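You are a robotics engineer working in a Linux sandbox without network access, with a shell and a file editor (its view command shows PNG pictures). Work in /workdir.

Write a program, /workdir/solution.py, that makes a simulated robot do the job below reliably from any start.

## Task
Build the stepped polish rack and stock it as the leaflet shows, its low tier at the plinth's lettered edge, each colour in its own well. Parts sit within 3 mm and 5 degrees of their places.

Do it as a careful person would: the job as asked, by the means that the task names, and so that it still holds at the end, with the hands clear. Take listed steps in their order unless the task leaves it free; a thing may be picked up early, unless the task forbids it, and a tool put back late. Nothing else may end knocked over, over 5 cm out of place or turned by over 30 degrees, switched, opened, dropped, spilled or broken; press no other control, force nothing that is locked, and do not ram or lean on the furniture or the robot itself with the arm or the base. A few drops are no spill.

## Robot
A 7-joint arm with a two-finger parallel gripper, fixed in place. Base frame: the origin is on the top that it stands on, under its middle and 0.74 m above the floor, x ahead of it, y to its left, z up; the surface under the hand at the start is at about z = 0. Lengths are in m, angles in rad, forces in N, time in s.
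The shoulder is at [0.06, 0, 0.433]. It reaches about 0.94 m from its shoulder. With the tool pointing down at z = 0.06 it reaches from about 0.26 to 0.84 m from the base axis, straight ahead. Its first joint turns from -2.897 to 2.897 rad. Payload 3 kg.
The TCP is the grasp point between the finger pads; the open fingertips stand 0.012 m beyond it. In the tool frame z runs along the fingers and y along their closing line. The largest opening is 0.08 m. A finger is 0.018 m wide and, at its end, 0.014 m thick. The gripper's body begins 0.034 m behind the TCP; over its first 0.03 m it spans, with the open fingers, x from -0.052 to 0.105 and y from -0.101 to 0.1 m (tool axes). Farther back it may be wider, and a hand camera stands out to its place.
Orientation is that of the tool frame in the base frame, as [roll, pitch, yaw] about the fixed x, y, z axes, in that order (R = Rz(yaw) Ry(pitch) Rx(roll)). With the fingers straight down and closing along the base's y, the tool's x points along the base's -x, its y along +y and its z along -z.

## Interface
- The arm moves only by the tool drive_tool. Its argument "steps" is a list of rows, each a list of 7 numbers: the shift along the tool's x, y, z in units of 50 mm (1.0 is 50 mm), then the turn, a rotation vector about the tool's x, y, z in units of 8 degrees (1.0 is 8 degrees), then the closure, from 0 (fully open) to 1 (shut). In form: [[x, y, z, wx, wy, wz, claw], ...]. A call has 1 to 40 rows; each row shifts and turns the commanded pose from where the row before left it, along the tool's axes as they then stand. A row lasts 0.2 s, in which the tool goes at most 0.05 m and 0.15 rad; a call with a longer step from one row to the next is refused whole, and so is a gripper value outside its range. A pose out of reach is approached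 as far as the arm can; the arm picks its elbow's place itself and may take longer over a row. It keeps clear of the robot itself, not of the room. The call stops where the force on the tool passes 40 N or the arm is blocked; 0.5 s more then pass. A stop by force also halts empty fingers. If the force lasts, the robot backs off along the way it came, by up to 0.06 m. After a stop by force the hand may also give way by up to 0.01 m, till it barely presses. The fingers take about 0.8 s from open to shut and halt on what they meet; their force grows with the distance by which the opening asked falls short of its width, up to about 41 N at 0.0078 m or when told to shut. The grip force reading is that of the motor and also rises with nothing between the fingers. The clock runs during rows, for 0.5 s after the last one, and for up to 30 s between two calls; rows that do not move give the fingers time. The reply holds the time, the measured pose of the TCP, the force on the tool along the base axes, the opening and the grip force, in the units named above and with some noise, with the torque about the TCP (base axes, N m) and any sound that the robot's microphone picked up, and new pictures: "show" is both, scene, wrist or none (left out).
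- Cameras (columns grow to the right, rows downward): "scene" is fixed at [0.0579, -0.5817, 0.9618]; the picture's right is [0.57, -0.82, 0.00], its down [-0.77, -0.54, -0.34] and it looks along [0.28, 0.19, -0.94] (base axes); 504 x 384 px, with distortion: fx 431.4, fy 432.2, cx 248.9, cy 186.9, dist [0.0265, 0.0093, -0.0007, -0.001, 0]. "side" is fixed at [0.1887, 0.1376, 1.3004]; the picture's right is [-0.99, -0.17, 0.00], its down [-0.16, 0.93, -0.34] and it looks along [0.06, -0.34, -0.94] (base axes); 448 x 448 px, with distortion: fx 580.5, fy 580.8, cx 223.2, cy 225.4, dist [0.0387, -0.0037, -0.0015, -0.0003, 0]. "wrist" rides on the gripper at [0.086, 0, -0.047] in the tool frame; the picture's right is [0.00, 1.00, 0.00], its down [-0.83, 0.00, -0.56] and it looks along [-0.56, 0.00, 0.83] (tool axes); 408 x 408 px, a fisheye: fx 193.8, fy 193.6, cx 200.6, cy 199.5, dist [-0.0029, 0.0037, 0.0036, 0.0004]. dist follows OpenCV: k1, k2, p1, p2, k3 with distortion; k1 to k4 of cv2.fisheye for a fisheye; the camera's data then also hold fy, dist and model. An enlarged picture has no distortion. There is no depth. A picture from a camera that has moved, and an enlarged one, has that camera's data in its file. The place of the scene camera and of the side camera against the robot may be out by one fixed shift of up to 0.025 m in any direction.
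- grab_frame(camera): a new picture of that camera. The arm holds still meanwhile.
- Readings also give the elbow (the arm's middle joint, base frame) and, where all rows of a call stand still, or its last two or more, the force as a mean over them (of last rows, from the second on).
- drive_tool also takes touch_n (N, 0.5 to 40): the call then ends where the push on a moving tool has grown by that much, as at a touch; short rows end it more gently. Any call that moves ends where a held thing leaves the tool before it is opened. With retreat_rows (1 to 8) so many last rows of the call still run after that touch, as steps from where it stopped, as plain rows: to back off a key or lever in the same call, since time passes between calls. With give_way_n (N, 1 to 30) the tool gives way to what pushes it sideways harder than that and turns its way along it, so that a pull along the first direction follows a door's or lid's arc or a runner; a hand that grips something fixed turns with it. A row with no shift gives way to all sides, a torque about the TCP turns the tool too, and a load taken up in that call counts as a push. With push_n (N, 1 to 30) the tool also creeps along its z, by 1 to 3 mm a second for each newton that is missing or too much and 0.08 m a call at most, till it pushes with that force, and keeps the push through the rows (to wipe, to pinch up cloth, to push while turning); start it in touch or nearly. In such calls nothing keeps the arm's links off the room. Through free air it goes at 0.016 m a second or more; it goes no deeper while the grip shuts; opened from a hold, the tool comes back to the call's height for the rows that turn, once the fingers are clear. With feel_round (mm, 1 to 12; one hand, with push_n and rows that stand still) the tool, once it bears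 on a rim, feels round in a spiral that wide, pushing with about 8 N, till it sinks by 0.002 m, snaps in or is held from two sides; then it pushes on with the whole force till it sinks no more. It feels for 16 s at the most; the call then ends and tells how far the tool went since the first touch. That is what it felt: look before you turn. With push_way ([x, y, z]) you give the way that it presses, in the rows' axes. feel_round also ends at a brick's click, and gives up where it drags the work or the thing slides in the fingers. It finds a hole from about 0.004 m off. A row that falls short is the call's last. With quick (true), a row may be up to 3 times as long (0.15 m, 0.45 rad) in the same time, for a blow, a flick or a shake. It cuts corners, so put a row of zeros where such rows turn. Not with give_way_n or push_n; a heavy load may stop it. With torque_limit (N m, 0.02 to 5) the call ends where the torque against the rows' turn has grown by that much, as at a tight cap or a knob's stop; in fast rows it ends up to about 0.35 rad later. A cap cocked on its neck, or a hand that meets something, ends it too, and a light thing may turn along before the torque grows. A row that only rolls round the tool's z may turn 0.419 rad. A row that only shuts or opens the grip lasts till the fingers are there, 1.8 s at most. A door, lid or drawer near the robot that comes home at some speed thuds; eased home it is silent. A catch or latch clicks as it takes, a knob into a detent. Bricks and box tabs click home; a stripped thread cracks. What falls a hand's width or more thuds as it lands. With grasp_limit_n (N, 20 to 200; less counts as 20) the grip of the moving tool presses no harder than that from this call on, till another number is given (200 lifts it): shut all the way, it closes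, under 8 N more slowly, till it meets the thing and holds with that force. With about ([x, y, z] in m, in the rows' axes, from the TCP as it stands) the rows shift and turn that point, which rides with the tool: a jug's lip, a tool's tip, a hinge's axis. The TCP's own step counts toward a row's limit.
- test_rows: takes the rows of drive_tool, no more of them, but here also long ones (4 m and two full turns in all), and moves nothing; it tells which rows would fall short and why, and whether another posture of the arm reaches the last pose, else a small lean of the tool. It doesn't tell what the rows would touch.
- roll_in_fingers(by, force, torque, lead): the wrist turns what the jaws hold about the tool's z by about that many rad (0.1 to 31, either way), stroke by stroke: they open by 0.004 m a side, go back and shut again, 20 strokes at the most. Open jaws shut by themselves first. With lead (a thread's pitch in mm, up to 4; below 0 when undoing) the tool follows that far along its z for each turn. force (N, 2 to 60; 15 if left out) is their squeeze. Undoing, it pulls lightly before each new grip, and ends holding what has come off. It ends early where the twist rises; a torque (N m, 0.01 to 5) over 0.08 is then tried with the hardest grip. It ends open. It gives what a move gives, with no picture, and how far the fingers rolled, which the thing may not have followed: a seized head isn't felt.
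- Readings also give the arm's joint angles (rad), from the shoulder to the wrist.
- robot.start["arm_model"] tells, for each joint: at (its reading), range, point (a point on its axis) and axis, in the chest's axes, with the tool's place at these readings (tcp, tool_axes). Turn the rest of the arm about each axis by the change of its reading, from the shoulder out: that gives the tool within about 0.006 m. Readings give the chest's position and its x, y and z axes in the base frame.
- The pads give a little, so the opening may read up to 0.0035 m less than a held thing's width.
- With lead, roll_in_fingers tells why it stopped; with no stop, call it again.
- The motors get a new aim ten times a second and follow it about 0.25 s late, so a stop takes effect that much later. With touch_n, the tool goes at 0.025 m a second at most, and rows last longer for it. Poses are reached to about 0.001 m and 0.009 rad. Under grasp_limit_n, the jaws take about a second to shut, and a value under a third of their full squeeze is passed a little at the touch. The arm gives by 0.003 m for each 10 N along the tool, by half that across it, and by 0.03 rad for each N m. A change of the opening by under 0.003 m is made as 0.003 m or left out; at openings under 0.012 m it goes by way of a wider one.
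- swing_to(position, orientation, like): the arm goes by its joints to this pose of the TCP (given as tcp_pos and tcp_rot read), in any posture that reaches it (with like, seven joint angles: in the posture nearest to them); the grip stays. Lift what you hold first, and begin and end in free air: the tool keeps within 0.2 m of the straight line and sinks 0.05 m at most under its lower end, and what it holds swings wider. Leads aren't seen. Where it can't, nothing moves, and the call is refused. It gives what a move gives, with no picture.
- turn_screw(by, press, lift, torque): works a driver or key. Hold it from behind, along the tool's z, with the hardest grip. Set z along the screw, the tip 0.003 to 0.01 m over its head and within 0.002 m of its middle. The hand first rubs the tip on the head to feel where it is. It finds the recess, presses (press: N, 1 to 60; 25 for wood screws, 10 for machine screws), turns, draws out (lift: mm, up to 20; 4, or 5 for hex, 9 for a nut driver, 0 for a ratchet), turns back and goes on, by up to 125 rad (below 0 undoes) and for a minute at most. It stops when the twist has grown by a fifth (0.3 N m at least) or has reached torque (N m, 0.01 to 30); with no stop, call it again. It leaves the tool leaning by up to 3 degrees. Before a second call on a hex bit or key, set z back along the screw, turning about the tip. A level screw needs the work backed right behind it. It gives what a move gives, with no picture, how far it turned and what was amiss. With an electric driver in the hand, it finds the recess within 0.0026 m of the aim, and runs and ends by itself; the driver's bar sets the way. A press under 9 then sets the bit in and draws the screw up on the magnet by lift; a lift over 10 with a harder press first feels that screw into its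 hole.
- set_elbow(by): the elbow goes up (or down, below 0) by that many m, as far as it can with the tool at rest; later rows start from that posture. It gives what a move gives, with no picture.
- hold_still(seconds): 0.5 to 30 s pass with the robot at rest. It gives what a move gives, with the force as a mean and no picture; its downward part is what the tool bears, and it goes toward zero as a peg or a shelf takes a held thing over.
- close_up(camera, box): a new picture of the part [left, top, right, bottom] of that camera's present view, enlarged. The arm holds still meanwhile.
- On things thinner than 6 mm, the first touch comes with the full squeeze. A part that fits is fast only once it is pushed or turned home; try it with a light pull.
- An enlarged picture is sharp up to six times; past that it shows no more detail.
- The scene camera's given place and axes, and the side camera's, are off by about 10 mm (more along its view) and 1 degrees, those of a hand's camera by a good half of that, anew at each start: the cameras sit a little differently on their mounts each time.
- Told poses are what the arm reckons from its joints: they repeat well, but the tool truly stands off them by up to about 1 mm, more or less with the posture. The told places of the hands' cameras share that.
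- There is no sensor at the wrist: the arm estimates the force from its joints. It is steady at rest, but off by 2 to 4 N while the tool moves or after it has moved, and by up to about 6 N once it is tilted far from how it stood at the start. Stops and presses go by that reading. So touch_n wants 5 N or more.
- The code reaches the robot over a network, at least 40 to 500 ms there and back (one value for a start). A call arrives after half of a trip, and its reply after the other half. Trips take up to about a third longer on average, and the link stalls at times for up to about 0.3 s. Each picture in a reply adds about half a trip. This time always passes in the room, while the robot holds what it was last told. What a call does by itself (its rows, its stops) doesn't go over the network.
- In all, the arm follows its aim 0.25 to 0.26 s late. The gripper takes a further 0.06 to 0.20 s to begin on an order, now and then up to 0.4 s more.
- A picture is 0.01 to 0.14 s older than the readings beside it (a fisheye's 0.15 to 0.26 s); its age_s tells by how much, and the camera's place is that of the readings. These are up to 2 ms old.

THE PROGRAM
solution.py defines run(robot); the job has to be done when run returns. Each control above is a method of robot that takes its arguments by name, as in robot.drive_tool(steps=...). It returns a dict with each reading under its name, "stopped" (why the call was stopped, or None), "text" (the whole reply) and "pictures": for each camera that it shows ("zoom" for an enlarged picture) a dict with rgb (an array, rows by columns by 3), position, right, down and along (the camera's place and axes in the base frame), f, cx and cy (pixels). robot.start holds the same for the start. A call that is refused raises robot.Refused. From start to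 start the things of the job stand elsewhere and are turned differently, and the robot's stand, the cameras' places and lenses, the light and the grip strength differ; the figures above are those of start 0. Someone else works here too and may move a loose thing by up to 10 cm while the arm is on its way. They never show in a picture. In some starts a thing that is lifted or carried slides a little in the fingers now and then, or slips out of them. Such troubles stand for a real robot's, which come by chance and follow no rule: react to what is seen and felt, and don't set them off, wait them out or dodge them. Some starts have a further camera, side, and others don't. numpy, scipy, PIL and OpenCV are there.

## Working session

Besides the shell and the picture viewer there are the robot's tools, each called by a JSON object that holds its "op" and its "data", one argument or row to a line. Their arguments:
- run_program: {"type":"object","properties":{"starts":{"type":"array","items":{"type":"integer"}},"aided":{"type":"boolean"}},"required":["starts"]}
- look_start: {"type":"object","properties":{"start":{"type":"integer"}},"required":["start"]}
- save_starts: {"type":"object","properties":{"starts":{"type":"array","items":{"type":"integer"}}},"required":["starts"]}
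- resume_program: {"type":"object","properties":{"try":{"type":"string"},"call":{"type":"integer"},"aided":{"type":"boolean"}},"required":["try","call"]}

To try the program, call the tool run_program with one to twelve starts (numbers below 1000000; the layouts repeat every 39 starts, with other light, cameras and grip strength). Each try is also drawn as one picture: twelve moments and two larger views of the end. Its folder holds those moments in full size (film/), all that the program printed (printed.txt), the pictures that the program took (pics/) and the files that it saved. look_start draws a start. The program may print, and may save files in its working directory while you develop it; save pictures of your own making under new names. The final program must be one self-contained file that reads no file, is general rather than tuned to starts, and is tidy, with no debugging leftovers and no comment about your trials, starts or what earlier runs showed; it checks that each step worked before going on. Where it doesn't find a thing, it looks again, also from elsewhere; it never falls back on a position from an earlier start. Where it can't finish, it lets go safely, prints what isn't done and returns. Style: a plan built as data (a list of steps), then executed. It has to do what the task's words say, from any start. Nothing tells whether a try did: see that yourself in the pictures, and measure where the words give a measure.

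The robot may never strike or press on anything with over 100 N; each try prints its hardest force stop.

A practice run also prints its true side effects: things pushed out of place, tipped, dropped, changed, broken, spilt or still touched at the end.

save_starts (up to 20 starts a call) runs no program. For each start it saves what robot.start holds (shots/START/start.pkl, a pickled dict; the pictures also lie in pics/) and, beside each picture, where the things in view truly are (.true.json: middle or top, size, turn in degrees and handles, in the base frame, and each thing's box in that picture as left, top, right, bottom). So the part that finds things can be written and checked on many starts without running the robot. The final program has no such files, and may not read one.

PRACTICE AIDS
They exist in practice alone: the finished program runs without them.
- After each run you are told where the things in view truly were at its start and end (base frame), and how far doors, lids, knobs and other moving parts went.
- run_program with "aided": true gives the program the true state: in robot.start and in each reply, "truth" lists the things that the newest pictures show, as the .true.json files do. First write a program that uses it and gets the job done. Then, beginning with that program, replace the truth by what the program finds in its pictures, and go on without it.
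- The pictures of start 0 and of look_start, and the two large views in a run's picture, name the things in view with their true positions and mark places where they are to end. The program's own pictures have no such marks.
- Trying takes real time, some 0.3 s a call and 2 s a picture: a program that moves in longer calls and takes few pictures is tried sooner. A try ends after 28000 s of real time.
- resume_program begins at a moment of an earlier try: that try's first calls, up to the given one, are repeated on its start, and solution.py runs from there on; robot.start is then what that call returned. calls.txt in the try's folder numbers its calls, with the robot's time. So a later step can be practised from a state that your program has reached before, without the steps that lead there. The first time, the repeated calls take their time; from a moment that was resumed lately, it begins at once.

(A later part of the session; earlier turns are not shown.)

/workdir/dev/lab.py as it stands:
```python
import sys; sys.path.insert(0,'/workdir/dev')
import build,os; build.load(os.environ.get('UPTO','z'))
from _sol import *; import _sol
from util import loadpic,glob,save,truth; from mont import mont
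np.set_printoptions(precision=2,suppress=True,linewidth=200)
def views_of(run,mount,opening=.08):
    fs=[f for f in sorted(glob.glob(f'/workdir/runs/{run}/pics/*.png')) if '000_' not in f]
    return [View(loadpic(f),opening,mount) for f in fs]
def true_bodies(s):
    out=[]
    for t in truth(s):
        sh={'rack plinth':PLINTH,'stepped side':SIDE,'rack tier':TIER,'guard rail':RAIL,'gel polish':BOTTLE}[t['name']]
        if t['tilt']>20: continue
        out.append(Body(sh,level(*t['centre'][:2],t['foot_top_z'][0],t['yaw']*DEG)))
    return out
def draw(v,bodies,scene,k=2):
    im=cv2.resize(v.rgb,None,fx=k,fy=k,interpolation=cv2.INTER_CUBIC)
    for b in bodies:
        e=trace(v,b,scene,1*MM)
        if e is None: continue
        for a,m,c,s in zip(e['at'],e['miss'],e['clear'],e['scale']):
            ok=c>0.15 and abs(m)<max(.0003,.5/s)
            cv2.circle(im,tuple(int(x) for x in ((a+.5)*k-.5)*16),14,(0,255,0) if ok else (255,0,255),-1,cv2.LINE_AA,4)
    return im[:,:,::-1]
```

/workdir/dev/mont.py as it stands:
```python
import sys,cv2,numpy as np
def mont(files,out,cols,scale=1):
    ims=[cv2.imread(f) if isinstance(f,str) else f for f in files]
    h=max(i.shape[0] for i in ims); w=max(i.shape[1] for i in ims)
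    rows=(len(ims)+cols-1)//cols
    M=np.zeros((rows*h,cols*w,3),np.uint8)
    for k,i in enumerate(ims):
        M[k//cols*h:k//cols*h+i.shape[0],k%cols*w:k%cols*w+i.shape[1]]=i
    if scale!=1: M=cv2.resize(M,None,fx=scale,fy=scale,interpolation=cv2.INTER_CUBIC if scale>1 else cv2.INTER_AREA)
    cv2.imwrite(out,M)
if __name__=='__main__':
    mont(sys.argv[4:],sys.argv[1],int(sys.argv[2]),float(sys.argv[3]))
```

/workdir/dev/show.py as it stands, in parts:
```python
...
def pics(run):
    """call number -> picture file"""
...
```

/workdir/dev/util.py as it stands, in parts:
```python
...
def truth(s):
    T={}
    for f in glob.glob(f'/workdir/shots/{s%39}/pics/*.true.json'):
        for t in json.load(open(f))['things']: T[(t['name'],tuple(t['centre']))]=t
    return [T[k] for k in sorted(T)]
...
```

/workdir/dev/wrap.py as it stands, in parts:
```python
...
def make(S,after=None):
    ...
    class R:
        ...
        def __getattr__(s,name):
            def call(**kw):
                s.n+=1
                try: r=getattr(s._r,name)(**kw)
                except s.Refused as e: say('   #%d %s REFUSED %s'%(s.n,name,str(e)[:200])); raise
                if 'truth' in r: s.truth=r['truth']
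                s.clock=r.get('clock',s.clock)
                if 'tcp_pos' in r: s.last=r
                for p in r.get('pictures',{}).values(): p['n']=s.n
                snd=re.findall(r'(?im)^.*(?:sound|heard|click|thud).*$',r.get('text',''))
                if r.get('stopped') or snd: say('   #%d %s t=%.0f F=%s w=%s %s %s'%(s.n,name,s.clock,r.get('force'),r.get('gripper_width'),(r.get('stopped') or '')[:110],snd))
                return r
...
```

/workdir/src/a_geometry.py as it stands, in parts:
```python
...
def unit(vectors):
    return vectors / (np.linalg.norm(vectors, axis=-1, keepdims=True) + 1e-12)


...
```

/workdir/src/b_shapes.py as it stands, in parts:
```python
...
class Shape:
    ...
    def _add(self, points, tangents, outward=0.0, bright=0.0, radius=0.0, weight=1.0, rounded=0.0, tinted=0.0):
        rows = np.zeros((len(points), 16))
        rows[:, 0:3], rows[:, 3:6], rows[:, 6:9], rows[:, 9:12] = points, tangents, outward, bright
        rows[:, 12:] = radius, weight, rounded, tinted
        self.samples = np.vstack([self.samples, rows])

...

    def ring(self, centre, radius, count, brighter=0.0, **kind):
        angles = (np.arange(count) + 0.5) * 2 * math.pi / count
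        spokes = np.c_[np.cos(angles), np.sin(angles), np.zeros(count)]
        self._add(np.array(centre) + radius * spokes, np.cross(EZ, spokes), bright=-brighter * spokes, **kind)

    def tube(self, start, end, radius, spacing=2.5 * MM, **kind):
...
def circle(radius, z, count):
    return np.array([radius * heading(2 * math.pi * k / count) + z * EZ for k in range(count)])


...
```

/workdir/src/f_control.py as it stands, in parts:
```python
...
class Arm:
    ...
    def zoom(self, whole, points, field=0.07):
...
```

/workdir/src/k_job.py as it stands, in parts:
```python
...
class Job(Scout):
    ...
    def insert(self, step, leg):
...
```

```bash
cd /workdir; cut -c1-230 runs/011_start0/log.txt
```

```text
   fit calibrate #3: plinth [-2.9 -8.5 -0.  -0.  -0.1 21.7] 0.99 mount [ 0.77  1.18 -3.32 10.63 -3.09 -1.99]
   fit calibrate #6: plinth [ 1.8 -1.5 -0.   0.3 -0.1  4.7] 1.00 mount [-1.86  3.2  -3.4  13.22 -0.34 -4.66]
   fit calibrate #9: plinth [ 0.5  0.6 -0.   0.2 -0.1  1.6] 1.00 mount [-1.25  3.99 -3.3  15.19  0.   -6.  ]
   fit calibrate #13: plinth [-0.6 -1.6 -0.   0.1  0.  -4. ] 1.00 mount [-2.61  4.64 -3.15 15.15 -1.29 -1.79]
   fit calibrate #17: plinth [-0.5 -0.2  0.  -0.2 -0.3 -0.4] 1.00 mount [-2.86  4.14 -3.31 14.32 -1.96 -1.58]
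lettering {-1: 0.9301426839071492, 1: 13.703289244133995}
STEP left side #17 t=71
  take #17 t=71 side  [392.47 -45.3   66.19] w 10 tool z [-0. -0. -1.] at [ 0. 34. 88.] cost 1.1 0.8 [-0.25  0.14  0.01  2.89 -0.02  0.12  1.39]
   fit confirm #24: side [ 0.6  0.4  0.4  0.   3.7 -3.5] 0.86 
   took w 9.7 F 41.8
   #30 drive_tool t=116 F=[0.5, -0.6, -1.2] w=0.0 stopped in row 5: the held thing left the tool; the commanded pose is now the measured one []
PRINT left side: the part slipped out of the fingers
STEP left side #31 t=118
  take #40 t=129 side  [392.38 -54.46  66.04] w 10 tool z [-0. -0. -1.] at [ 0. 34. 88.] cost 0.9 0.8 [-0.26  0.14 -0.    2.88  0.    0.12  1.35]
   fit confirm #47: side [ 0.6  0.5  0.3 -0.   0.2  2. ] 0.88 
   took w 9.7 F 41.5
   fit fitted #59: side [-0.6  0.1  0.4 -1.3 12.7 -0.5] 0.91 
   grip slid [-0.08 -0.67  0.56 -1.12 -9.41  2.14] w 9.6 sup 0.91
   fit fit_rack #59: plinth [-0.1 -0.2 -0.   0.  -0.1  0.2] 0.99 
   fit measure_rack #59: plinth [ 0.  -0.  -0.   0.8  0.   0. ] 0.99 
   #61 drive_tool t=158 F=[-1.5, 0.8, 2.3] w=0.0096 stopped in row 9: the force on the tool changed by as much as was asked; the commanded pose now lies on the ro []
   lowered: short 0.5 [-1.5, 0.8, 2.3]
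   fit fit_rack #67: plinth [ 0.1 -0.1 -0.3  0.   0.2  0. ] 0.85 
   fit measure_rack #67: plinth [-0.   0.   0.  -0.9  0.3 -0.1] 0.85 
   fit insert #67: side [-0.3 -0.4  0.2 -2.   3.4 -0.3] 0.87 
   stands at [-0.6  0.4  0.2  3.   2.6 -0.3] 0.87
STEP right side #67 t=163
  take #67 t=163 side  [442.22 -47.27  66.11] w 10 tool z [-0.   -0.17 -0.98] at [ 0. 34. 88.] cost 0.4 0.9 [-0.67  0.24  0.42  2.71  0.28  0.27  1.08]
   fit confirm #74: side [ 0.9 -0.1  0.3  0.   2.8 -2.5] 0.90 
   took w 9.6 F 40.5
   fit fitted #85: side [-0.   0.   0.  -1.2  4.7 -0.9] 0.91 
   grip slid [  0.06  -0.54   0.84 -11.53  -5.82  -7.41] w 9.6 sup 0.91
   fit fit_rack #85: plinth [-0.3  0.1 -0.2 -0.1  0.2 -0.1] 0.98 0.66 
   fit measure_rack #85: plinth [-0.   0.  -0.  -1.5  0.  -0.2] 0.98 
   #87 drive_tool t=188 F=[-0.1, 1.1, 1.3] w=0.0097 stopped in row 3: the force on the tool changed by as much as was asked; the commanded pose now lies on the ro []
   lowered: short 13.5 [-0.1, 1.1, 1.3]
   fit fitted #92: side [-0.2  0.   0.3 -1.3  5.4 -1.3] 0.88 
   grip slid [  0.47  -0.59   0.49  -9.24 -11.86  -4.67] w 9.6 sup 0.88
   fit fit_rack #92: plinth [ 0.2  0.2  0.  -0.1  0.2  1.3] 0.79 0.68 
   fit measure_rack #92: plinth [-0.   0.  -0.  -1.6 -0.4 -0.3] 0.79 
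   #94 drive_tool t=195 F=[-1.5, 1.2, 3.1] w=0.0096 stopped in row 3: the force on the tool changed by as much as was asked; the commanded pose now lies on the ro []
   lowered: short 13.1 [-1.5, 1.2, 3.1]
   fit fitted #99: side [-0.   0.  -0.8 -2.7 12.6 -4.9] 0.91 
   grip slid [ 0.39 -0.67  1.18 -3.11 -8.54  1.82] w 9.6 sup 0.91
   fit fit_rack #99: plinth [-0.1 -0.1 -0.  -0.1  0.3 -0.8] 0.86 0.69 
   fit measure_rack #99: plinth [-0.  -0.   0.  -1.3 -0.3 -0.2] 0.87 
   #101 drive_tool t=202 F=[-0.9, -0.1, 0.3] w=0.0097 stopped in row 8: the force on the tool changed by as much as was asked; the commanded pose now lies on the ro []
   lowered: short 2.3 [-0.9, -0.1, 0.3]
   fit fit_rack #107: plinth [-0.2 -0.1  0.1 -0.1  0.   0.1] 0.80 0.89 
   fit measure_rack #107: plinth [ 0.   0.  -0.2 -0.2 -0.6 -0. ] 0.81 
   fit insert #107: side [ 0.4  0.6 -0.1  7.3 -2.5 -8.8] 0.86 
   stands at [ 1.1 -0.3 -0.1 -1.1 -7.7 -8.7] 0.86
STEP low tier #107 t=207
  take #107 t=207 tier  [338.37 -43.31  15.62] w 47 tool z [ 0. -0. -1.] at [ 0.  0. 13.] cost 2.7 0.3 [-0.49  0.49  0.03  2.66 -1.96  0.02 -0.03]
   fit confirm #114: tier [ 0.2  0.6  0.2 -1.7 -0.4 -0.7] 0.99 
   took w 46.6 F 40.7
   #121 swing_to REFUSED it found no way there; nothing moved
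   #122 swing_to REFUSED it found no way there; nothing moved
   fit fitted #131: tier [ 0.1  0.   0.   1.9  0.3 -1. ] 0.99 
   grip slid [ 0.01 -0.67  0.31  0.34  0.32  1.3 ] w 46.6 sup 0.99
   fit fit_rack #131: plinth [ 1.1 -0.3  0.3  0.   0.2  1.3] 0.85 0.72 0.84 
   fit measure_rack #131: side [-0.   0.  -0.   0.   0.  -0.1] 0.72 | side [-0.   0.  -0.   0.1 -0.  -0.3] 0.84 
   #133 drive_tool t=244 F=[-0.9, 0.1, -1.4] w=0.0466 stopped in row 8: the force on the tool changed by as much as was asked; the commanded pose now lies on the ro []
   lowered: short 0.5 [-0.9, 0.1, -1.4]
   fit fit_rack #139: plinth [ 0.   0.3  0.8 -0.1  0.2 -1.1] 0.54 0.82 0.79 
   fit measure_rack #139: side [-0.1 -0.2  0.   0.1  0.1  1.1] 0.81 | side [-0.1  0.1 -0.  -0.1 -0.  -1.2] 0.83 
   fit insert #139: tier [-0.4 -0.2 -0.2 -1.7  0.6 -0.2] 0.99 
   stands at [-0.2  0.3 -0.2  0.3  1.8 -0.2] 0.99
STEP middle tier #139 t=250
  take #139 t=250 tier  [264.71 -40.2   15.64] w 47 tool z [ 0. -0. -1.] at [ 0.  0. 13.] cost 2.5 0.3 [-0.77  0.48  0.23  2.78 -2.36  0.15  0.27]
   fit confirm #146: tier [-0.1  0.4  0.1 -2.4 -0.3  0.4] 0.99 
   took w 46.6 F 41.0
   fit fitted #159: tier [ 0.1  0.1 -0.   3.7  0.7 -0.2] 0.99 
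   grip slid [ 0.69 -0.71 -2.03 -3.98 -1.38  4.36] w 46.5 sup 0.99
   fit fit_rack #159: plinth [ 0.2 -0.3  0.1  0.   0.  -0. ] 0.77 0.83 0.82 0.00 
   fit measure_rack #159: side [-0.   0.1 -0.   0.1  0.1 -0.5] 0.83 | side [-0.1  0.1  0.   0.   0.1  0.7] 0.82 
   #161 drive_tool t=284 F=[0.0, -0.5, -2.2] w=0.0465 stopped in row 8: the force on the tool changed by as much as was asked; the commanded pose now lies on the ro []
   lowered: short 0.6 [0.0, -0.5, -2.2]
   fit fit_rack #167: plinth [-0.7  0.7  0.8 -0.1  0.4  0.1] 0.38 0.67 0.74 0.98 
   fit measure_rack #167: side [ 0.5 -0.1 -0.   0.1  0.3 -0. ] 0.73 | side [ 0.4  0.2 -0.   0.   0.1 -1.1] 0.81 
   fit insert #167: tier [ 0.1 -0.3 -0.1 -1.5  1.6 -1.6] 0.99 
   stands at [-0.3 -0.2 -0.1  1.3  1.8 -1.6] 0.99
STEP top tier #167 t=289
  take #167 t=289 tier  [191.08 -36.98  15.41] w 67 tool z [ 0.   -0.14 -0.99] at [-0.    5.67 19.38] cost 4.5 0.7 [-0.65  0.44  0.03  2.89 -2.31  0.12 -1.41]
   #171 swing_to REFUSED it found no way there; nothing moved
   #173 swing_to REFUSED it found no way there; nothing moved
   #175 swing_to REFUSED it found no way there; nothing moved
PRINT top tier: the arm refused to swing (it found no way there; nothing moved)
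STEP top tier #176 t=302
  take #176 t=302 tier  [191.08 -36.98  15.41] w 67 tool z [ 0.   -0.14 -0.99] at [-0.    5.67 19.38] cost 4.4 0.7 [-0.63  0.44  0.01  2.89 -2.32  0.11 -1.39]
   #177 swing_to REFUSED it found no way there; nothing moved
   #179 swing_to REFUSED it found no way there; nothing moved
   #181 swing_to REFUSED it found no way there; nothing moved
PRINT top tier: the arm refused to swing (it found no way there; nothing moved)
STEP top tier #182 t=308
  take #182 t=308 tier  [191.08 -36.98  15.41] w 67 tool z [ 0.   -0.26 -0.97] at [-0.    7.11 19.97] cost 2.6 0.8 [-0.22  0.46 -0.36  2.94 -1.78 -0.03 -1.88]
   fit confirm #188: tier [ 0.4  0.8  0.6  1.3 -0.7 -0.9] 0.98 
   took w 63.7 F 40.9
   fit fitted #200: tier [-0.   0.2  0.   2.  -0.6  2. ] 0.90 
   grip slid [ 0.27 -0.68 -0.37 -1.68  0.29  2.93] w 63.7 sup 0.90
   #202 drive_tool t=335 F=[1.2, -0.7, -2.8] w=0.0637 stopped in row 6: the force on the tool changed by as much as was asked; the commanded pose now lies on the ro []
   lowered: short 0.6 [1.2, -0.7, -2.8]
STEP top tier #204 t=337
  take #204 t=337 tier  [338.54 -42.69  15.86] w 47 tool z [ 0.  0. -1.] at [-0. -0. 13.] cost 2.5 0.3 [-0.43  0.49 -0.01  2.65 -1.99 -0.   -3.12]
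   fit confirm #211: tier [0.3 0.8 0.1 1.9 0.3 0.6] 0.99 
   took w 46.6 F 40.6
   #218 swing_to REFUSED it found no way there; nothing moved
   fit fitted #226: tier [ 0.1  0.  -0.   1.5  0.5 -0.3] 0.94 
   grip slid [-0.33 -0.66  0.36 -2.55 -1.67  4.46] w 46.6 sup 0.94
   fit fit_rack #226: plinth [-0.5 -0.2 -0.3  0.2  0.  -0.3] 0.05 0.00 0.00 0.98 0.87 
   fit measure_rack #226: side [0. 0. 0. 0. 0. 0.] 0.00 | side [0. 0. 0. 0. 0. 0.] 0.00 
   #228 drive_tool t=370 F=[1.1, 0.6, 0.5] w=0.0466 stopped in row 8: the force on the tool changed by as much as was asked; the commanded pose now lies on the ro []
   lowered: short 0.8 [1.1, 0.6, 0.5]
   fit fit_rack #234: plinth [0.1 0.2 0.2 0.2 0.1 0.3] 0.06 0.00 0.00 0.98 0.94 
   fit measure_rack #234: side [0. 0. 0. 0. 0. 0.] 0.00 | side [0. 0. 0. 0. 0. 0.] 0.00 
   fit insert #234: tier [ 0.3 -0.6  0.1 -3.6 -0.6 -4.3] 0.99 
   stands at [-0.5 -0.4  0.1 -1.2  3.4 -4.3] 0.99
STEP rail of the low tier #234 t=376
  take #234 t=376 rail  [ 381.43 -581.38   26.56] w 5 tool z [ 0.   -0.17 -0.98] at [ 0.   0.  34.5] cost 1.1 0.7 [-1.01  0.88 -0.04  1.61 -0.18  0.75 -2.48]
   fit confirm #241: rail [ -0.9  -0.   -0.2   0.   -0.  -19.2] 0.59 
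   took w 4.1 F 40.2
   fit fitted #254: rail [  -2.2   -0.1   -1.8 -114.4    9.1   -1.9] 0.86 
   grip slid [  0.93  -0.68   0.4  134.97   6.04   1.88] w 4.1 sup 0.86
   fit fit_rack #254: plinth [ 0.6  0.3  0.3 -0.   0.1 -3.3] 0.59 0.86 0.82 0.91 0.84 0.92 
   fit measure_rack #254: tier [-0.3  0.1  0.1 -1.3  0.6  2.7] 0.82 
   #256 drive_tool t=404 F=[1.0, -0.9, 0.0] w=0.004 stopped in row 5: the force on the tool changed by as much as was asked; the commanded pose now lies on the ro []
   lowered: short 7.0 [1.0, -0.9, 0.0]
   fit fitted #261: rail [ 0.8 -0.1 -2.8 -7.3 -9.4 -0.2] 0.91 
   grip slid [  1.16  -0.66  -0.96 149.8  -22.99   3.83] w 4.0 sup 0.91
   fit fit_rack #261: plinth [-0.2  0.6  0.3 -0.   0.4  0.7] 0.38 0.64 0.85 0.91 0.78 0.70 
   fit measure_rack #261: tier [-0.1  0.   0.1 -0.5  0.3  1.1] 0.90 
   #263 drive_tool t=411 F=[0.1, 0.7, -0.5] w=0.004 stopped in row 6: the force on the tool changed by as much as was asked; the commanded pose now lies on the ro []
   lowered: short 5.8 [0.1, 0.7, -0.5]
   fit fitted #268: rail [ 0.4 -0.  -1.5 -1.9 -3.2 -1.3] 0.93 
   grip slid [  1.07  -0.64  -0.84 159.94 -25.87   4.1 ] w 4.0 sup 0.93
   fit fit_rack #268: plinth [ 0.5 -0.6  0.2 -0.1  0.1 -2.5] 0.55 0.22 0.15 0.92 0.69 0.67 
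   fit measure_rack #268: tier [ 0.  -0.   0.1 -1.1  0.4 -0.6] 0.92 
   #270 drive_tool t=418 F=[1.4, -0.3, 1.0] w=0.004 stopped in row 5: the force on the tool changed by as much as was asked; the commanded pose now lies on the ro []
   lowered: short 7.7 [1.4, -0.3, 1.0]
   fit fitted #275: rail [  0.7  -0.   -2.1  -0.2 -11.5   0.1] 0.90 
   grip slid [  0.81  -0.71  -0.14 169.27 -14.48   3.84] w 4.0 sup 0.90
   fit fit_rack #275: plinth [ 0.5  0.4  0.4 -0.1  0.2 -1.5] 0.37 0.09 0.12 0.94 0.66 0.65 
   fit measure_rack #275: tier [ 0.  -0.   0.1 -1.2  0.4 -0.2] 0.94 
   #277 drive_tool t=424 F=[3.4, 0.9, -0.1] w=0.004 stopped in row 4: the force on the tool changed by as much as was asked; the commanded pose now lies on the ro []
   lowered: short 8.8 [3.4, 0.9, -0.1]
   fit fitted #282: rail [  1.1  -0.   -2.8  -1.2 -19.2  -0.8] 0.92 
   grip slid [  0.55  -0.64  -1.04 169.76 -23.79   4.22] w 4.0 sup 0.92
   fit fit_rack #282: plinth [-0.1 -0.4  0.4 -0.1 -0.   1.5] 0.72 0.12 0.05 0.94 0.57 0.62 
   fit measure_rack #282: tier [ 0.  -0.   0.  -1.1  0.3 -0.1] 0.94 
   #284 drive_tool t=431 F=[3.0, -0.6, 1.0] w=0.004 stopped in row 5: the force on the tool changed by as much as was asked; the commanded pose now lies on the ro []
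   lowered: short 8.6 [3.0, -0.6, 1.0]
   fit fitted #289: rail [ 0.7 -0.  -1.9  2.1 -4.2 -0.8] 0.92 
   grip slid [  0.43  -0.69  -0.11 170.78 -21.79   3.64] w 4.0 sup 0.92
   fit fit_rack #289: plinth [ 0.3  0.3  0.3 -0.   0.1 -0.8] 0.40 0.29 0.01 0.94 0.56 0.75 
   fit measure_rack #289: tier [ 0.  -0.   0.1 -1.   0.3  0. ] 0.94 
   #291 drive_tool t=438 F=[2.5, 0.3, 0.5] w=0.004 stopped in row 4: the force on the tool changed by as much as was asked; the commanded pose now lies on the ro []
   lowered: short 10.1 [2.5, 0.3, 0.5]
Traceback (most recent call last):
  File "/workdir/dev/wrap.py", line 57, in run
    try: (after or S.run)(r)
         ~~~~~~~~~~~~~~~~^^^
  File "program.py", line 1693, in run
    job.perform(step)
    ~~~~~~~~~~~^^^^^^
  File "program.py", line 1679, in perform
    self.attempt(step)
    ~~~~~~~~~~~~^^^^^^
  File "/workdir/dev/wrap.py", line 42, in h
    f and f(self,*a,**k); r=g(self,*a,**k); post and post(self,r,*a,**k); return r
                            ~^^^^^^^^^^^^^
  File "program.py", line 1666, in attempt
    self.insert(step, direct.put)
    ~~~~~~~~~~~^^^^^^^^^^^^^^^^^^
  File "program.py", line 1626, in insert
    raise SystemExit("the part does not go in")
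SystemExit: the part does not go in

real 854 s, clock 439, calls 292
```

View /workdir/runs/011_start0/film.png

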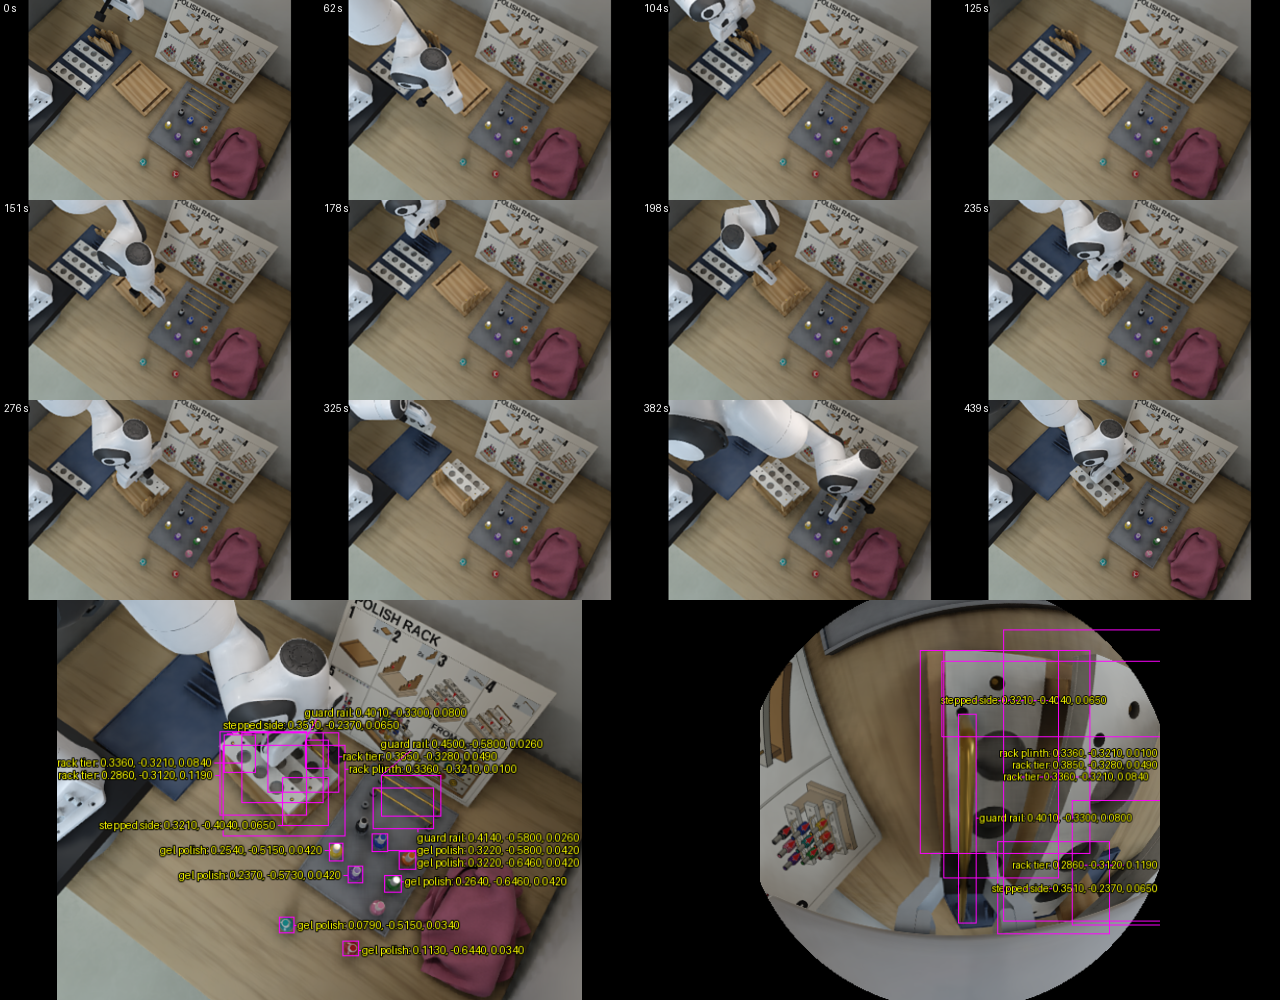

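```bash
cd /workdir; rm -f view/a.png; python3 dev/show.py 011_start0 3 241:confirm 254:fitted
```

```text
Traceback (most recent call last):
  File "/workdir/dev/show.py", line 30, in <module>
    for v in restore(run,F)[-4:]: ims.append(draw(v,B,bodies(F['scene'])))
             ~~~~~~~^^^^^^^
  File "/workdir/dev/show.py", line 19, in restore
    v=View(loadpic(pics(run)[n]),.08,Body(None,mp.copy())); v.sag=inverse(v.told)@pose@inverse(mp); v.screens=hnd; v.n=n; V.append(v)
                   ~~~~~~~~~^^^
KeyError: 239
```

View /workdir/view/a.png

```text
The path /workdir/view/a.png does not exist. Please provide a valid path.
```

```bash
cd /workdir; sed -n '1,6p;118,126p;232,246p' runs/011_start0/calls.txt | cut -c1-120; ls runs/011_start0/pics | grep png | wc -l; grep -c -E "grab_frame|close_up" runs/011_start0/calls.txt; ls runs/011_start0/pics | grep png | tail -3
```

```text
1 1.9 s swing_to
2 3.1 s hold_still
3 3.3 s grab_frame
4 19.1 s swing_to
5 20.3 s hold_still
6 20.6 s grab_frame
118 225.2 s drive_tool
119 226.3 s drive_tool
120 228.5 s drive_tool
121 230.7 s swing_to
122 232.3 s swing_to
123 235.0 s swing_to
124 236.1 s drive_tool
125 237.4 s hold_still
126 237.6 s grab_frame
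232 385.3 s close_up
233 386.6 s drive_tool
234 388.8 s drive_tool
235 390.1 s drive_tool
236 391.6 s drive_tool
237 392.8 s drive_tool
238 394.0 s drive_tool
239 396.2 s swing_to
240 397.2 s drive_tool
241 398.4 s hold_still
242 398.7 s grab_frame
243 399.3 s close_up
244 399.6 s close_up
245 399.9 s close_up
246 402.7 s drive_tool
93
90
318_wrist.png
319_zoom.png
320_zoom.png
```

```bash
cd /workdir; sed -i "s/except s.Refused as e: say(/except s.Refused as e: s.n-=1; say(/" dev/wrap.py; rm -f view/a.png; FIRST=-9 python3 dev/show.py 011_start0 3 241:confirm 254:fitted
```

```text
(no output)
```

View /workdir/view/a.png

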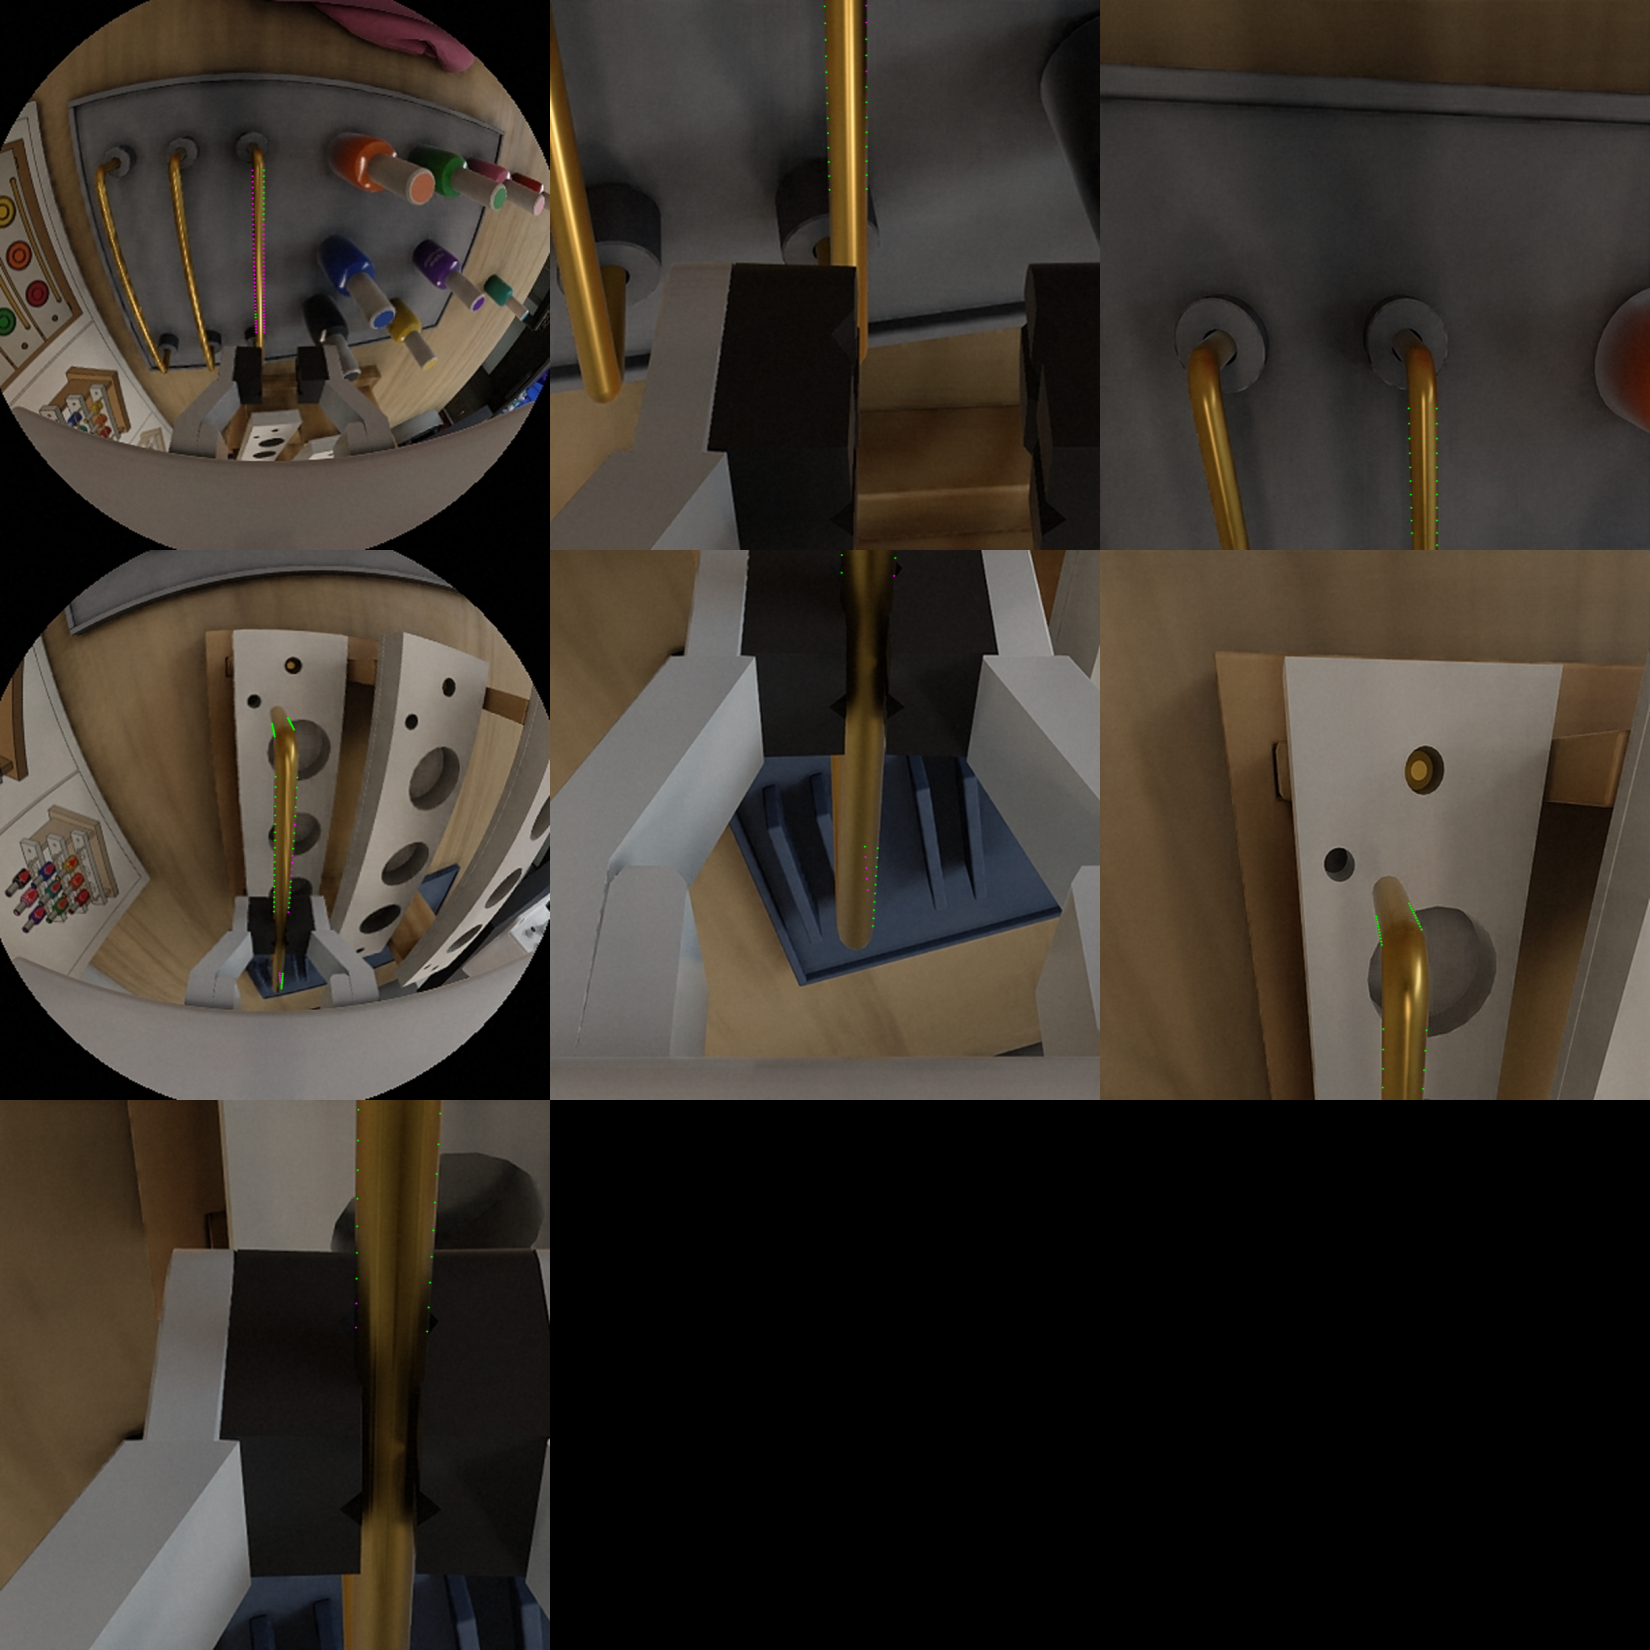

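```bash
cd /workdir; rm -f view/a.png; cat > dev/t20.py <<'EOF'
import os; os.environ['FIRST']='-9'
from show import *
P=pics('011_start0')
ims=[]
for n in (253,260,267,288):
    im=cv2.imread(P[n]); ims.append(cv2.resize(im[120:400,100:330],None,fx=3,fy=3,interpolation=cv2.INTER_CUBIC)[:,100:520])
mont(ims,'/workdir/view/a.png',4)
print(im.shape)
EOF
cd dev; python3 t20.py; grep -h -A12 '"guard rail"' ../shots/0/pics/000_scene.true.json | head -40 | tr -d '\n ' | cut -c1-600
```

```text
(408, 408, 3)
{"time_s":0.0,"things":[{"name":"rackplinth","centre":[0.336,-0.321,0.01],"size":[0.212,0.172,0.019],"yaw":80.0,"tilt":0,"foot_top_z":[0.0,0.019],"box":[159,115,276,226]},{"name":"steppedside","centre":[0.393,-0.045,0.066],"size":[0.01,0.15,0.116],"yaw":178.0,"tilt":0,"foot_top_z":[0.008,0.124],"box":[113,67,165,110]},{"name":"steppedside","centre":[0.443,-0.047,0.066],"size":[0.01,0.15,0.116],"yaw":178.0,"tilt":0,"foot_top_z":[0.008,0.124],"box":[126,53,178,95]},{"name":"racktier","centre":[0.191,-0.036,0.016],"size":[0.2,0.047,0.015],"yaw":-92.0,"tilt":0,"foot_top_z":[0.008,0.023],"box":[42,
```

View /workdir/view/a.png

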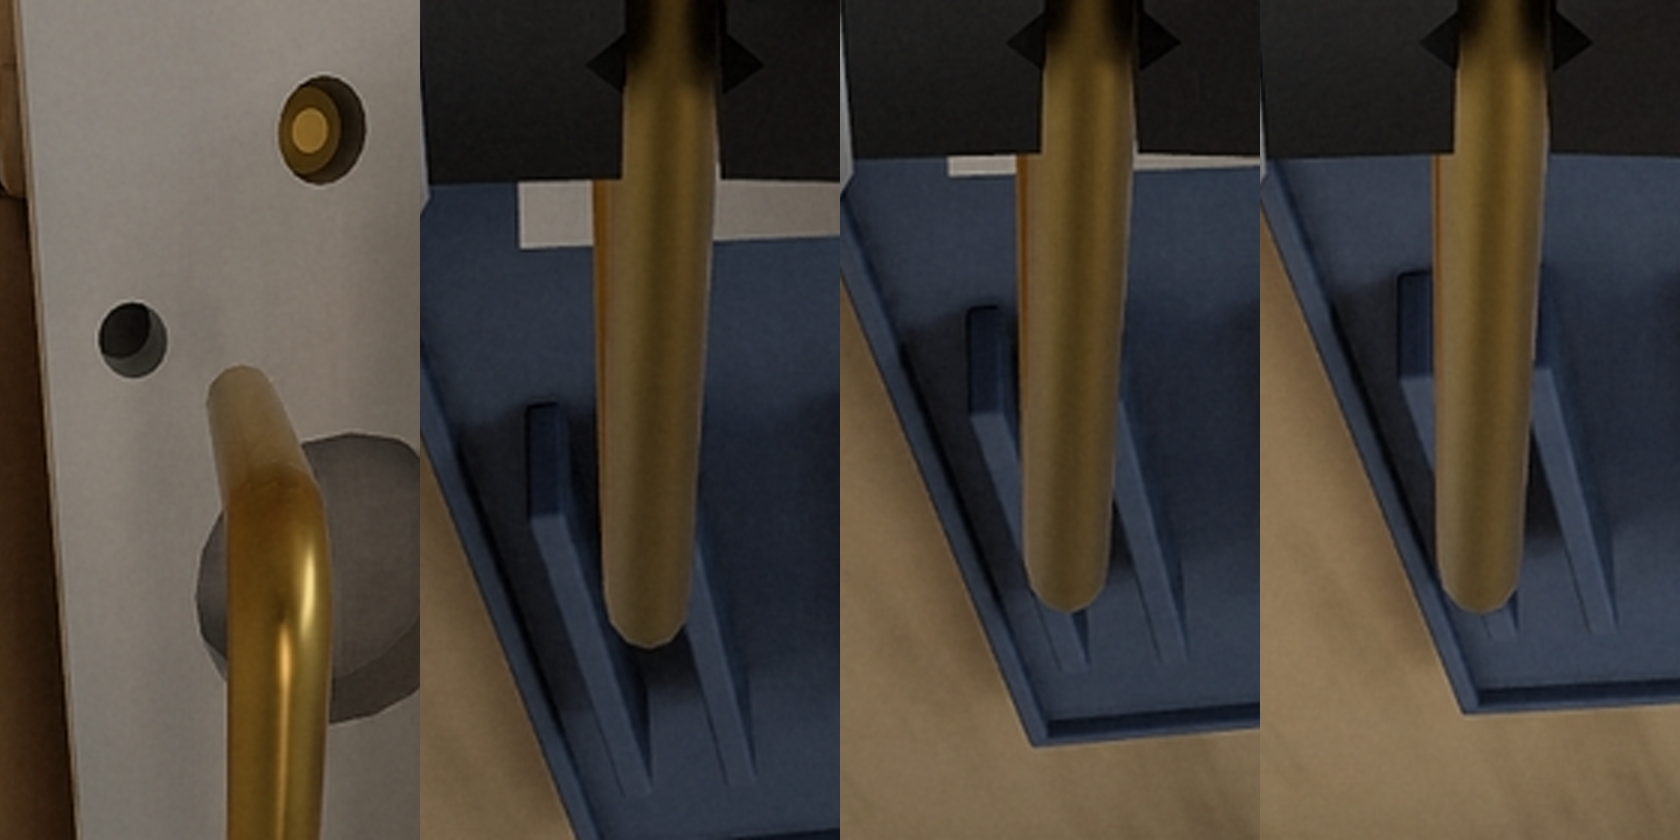

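```bash
cd /workdir/dev; python3 -c "
from util import *
print([t for t in truth(0) if 'rail' in t['name']][0]); print([t for t in truth(0) if 'polish' in t['name']][0])"
cd ..; python3 - <<'EOF'
import re
p='src/b_shapes.py'; s=open(p).read()
s=s.replace('''    def ring(self, centre, radius, count, brighter=0.0, **kind):
        angles = (np.arange(count) + 0.5) * 2 * math.pi / count
        spokes = np.c_[np.cos(angles), np.sin(angles), np.zeros(count)]
        self._add(np.array(centre) + radius * spokes, np.cross(EZ, spokes), bright=-brighter * spokes, **kind)
''','''    def ring(self, centre, radius, count, brighter=0.0, facing=0.0, **kind):
        """A level circle; with facing, only its half towards the eye (1) or away from it (-1) shows."""
        spokes = circle(1, 0, count)
        self._add(np.array(centre) + radius * spokes, np.cross(EZ, spokes), facing * spokes, -brighter * spokes, **kind)

    def bend(self, centre, first, last, radius, count, **kind):
        """The two outlines of a cylinder that is bent round a centre, from one spoke to another square to it."""
        angles = (np.arange(count)[:, None] + 0.5) * math.pi / 2 / count
        for flank in (1.0, -1.0):
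            self._add(centre + first * np.cos(angles) + last * np.sin(angles), unit(last * np.cos(angles) - first * np.sin(angles)),
                      radius=radius, rounded=flank, **kind)

    def dome(self, centre, direction, radius, count, **kind):
        """The outline of a round end that points in a direction."""
        angles = (np.arange(count)[:, None] + 0.5) * math.pi / count - math.pi / 2
        self._add(np.tile(centre, (count, 1)), EY * np.cos(angles) + np.cross(EY, direction) * np.sin(angles), direction, radius=radius, **kind)
''')
open('/tmp/b_try.py','w').write(s)
EOF
ls runs/008_start0 2>/dev/null; ls runs/008_start2/pics | grep png | head -30 | tr '\n' ' '; python3 - <<'EOF'
import sys,glob; sys.path.insert(0,'/workdir/dev')
from mont import mont
mont(sorted(glob.glob('/workdir/runs/008_start2/pics/*zoom.png')+glob.glob('/workdir/runs/005_start0/pics/*zoom.png')+glob.glob('/workdir/runs/006_start0/pics/*zoom.png'))[:40],'/workdir/view/a.png',8,.45)
print(sorted(glob.glob('/workdir/runs/008_start2/pics/*zoom.png')+glob.glob('/workdir/runs/005_start0/pics/*zoom.png')+glob.glob('/workdir/runs/006_start0/pics/*zoom.png'))[:40:4])
EOF
```

```text
{'name': 'guard rail', 'centre': [0.38, -0.58, 0.026], 'size': [0.145, 0.005, 0.037], 'yaw': -90.0, 'tilt': 0, 'foot_top_z': [0.008, 0.045], 'box': [295, 192, 353, 231]}
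{'name': 'gel polish', 'centre': [0.079, -0.515, 0.034], 'size': [0.028, 0.028, 0.068], 'yaw': -29.0, 'tilt': 0, 'foot_top_z': [0.0, 0.068], 'box': [213, 304, 227, 319]}
000_scene.png 000_side.png 000_wrist.png 003_wrist.png 007_wrist.png 008_zoom.png 011_wrist.png 012_zoom.png 013_zoom.png 015_zoom.png 016_zoom.png 020_wrist.png 021_zoom.png 022_zoom.png 023_zoom.png 024_zoom.png ['/workdir/runs/005_start0/pics/012_zoom.png', '/workdir/runs/005_start0/pics/016_zoom.png', '/workdir/runs/006_start0/pics/007_zoom.png', '/workdir/runs/006_start0/pics/018_zoom.png', '/workdir/runs/006_start0/pics/030_zoom.png', '/workdir/runs/006_start0/pics/042_zoom.png', '/workdir/runs/006_start0/pics/053_zoom.png', '/workdir/runs/006_start0/pics/061_zoom.png', '/workdir/runs/008_start2/pics/015_zoom.png', '/workdir/runs/008_start2/pics/023_zoom.png']
```

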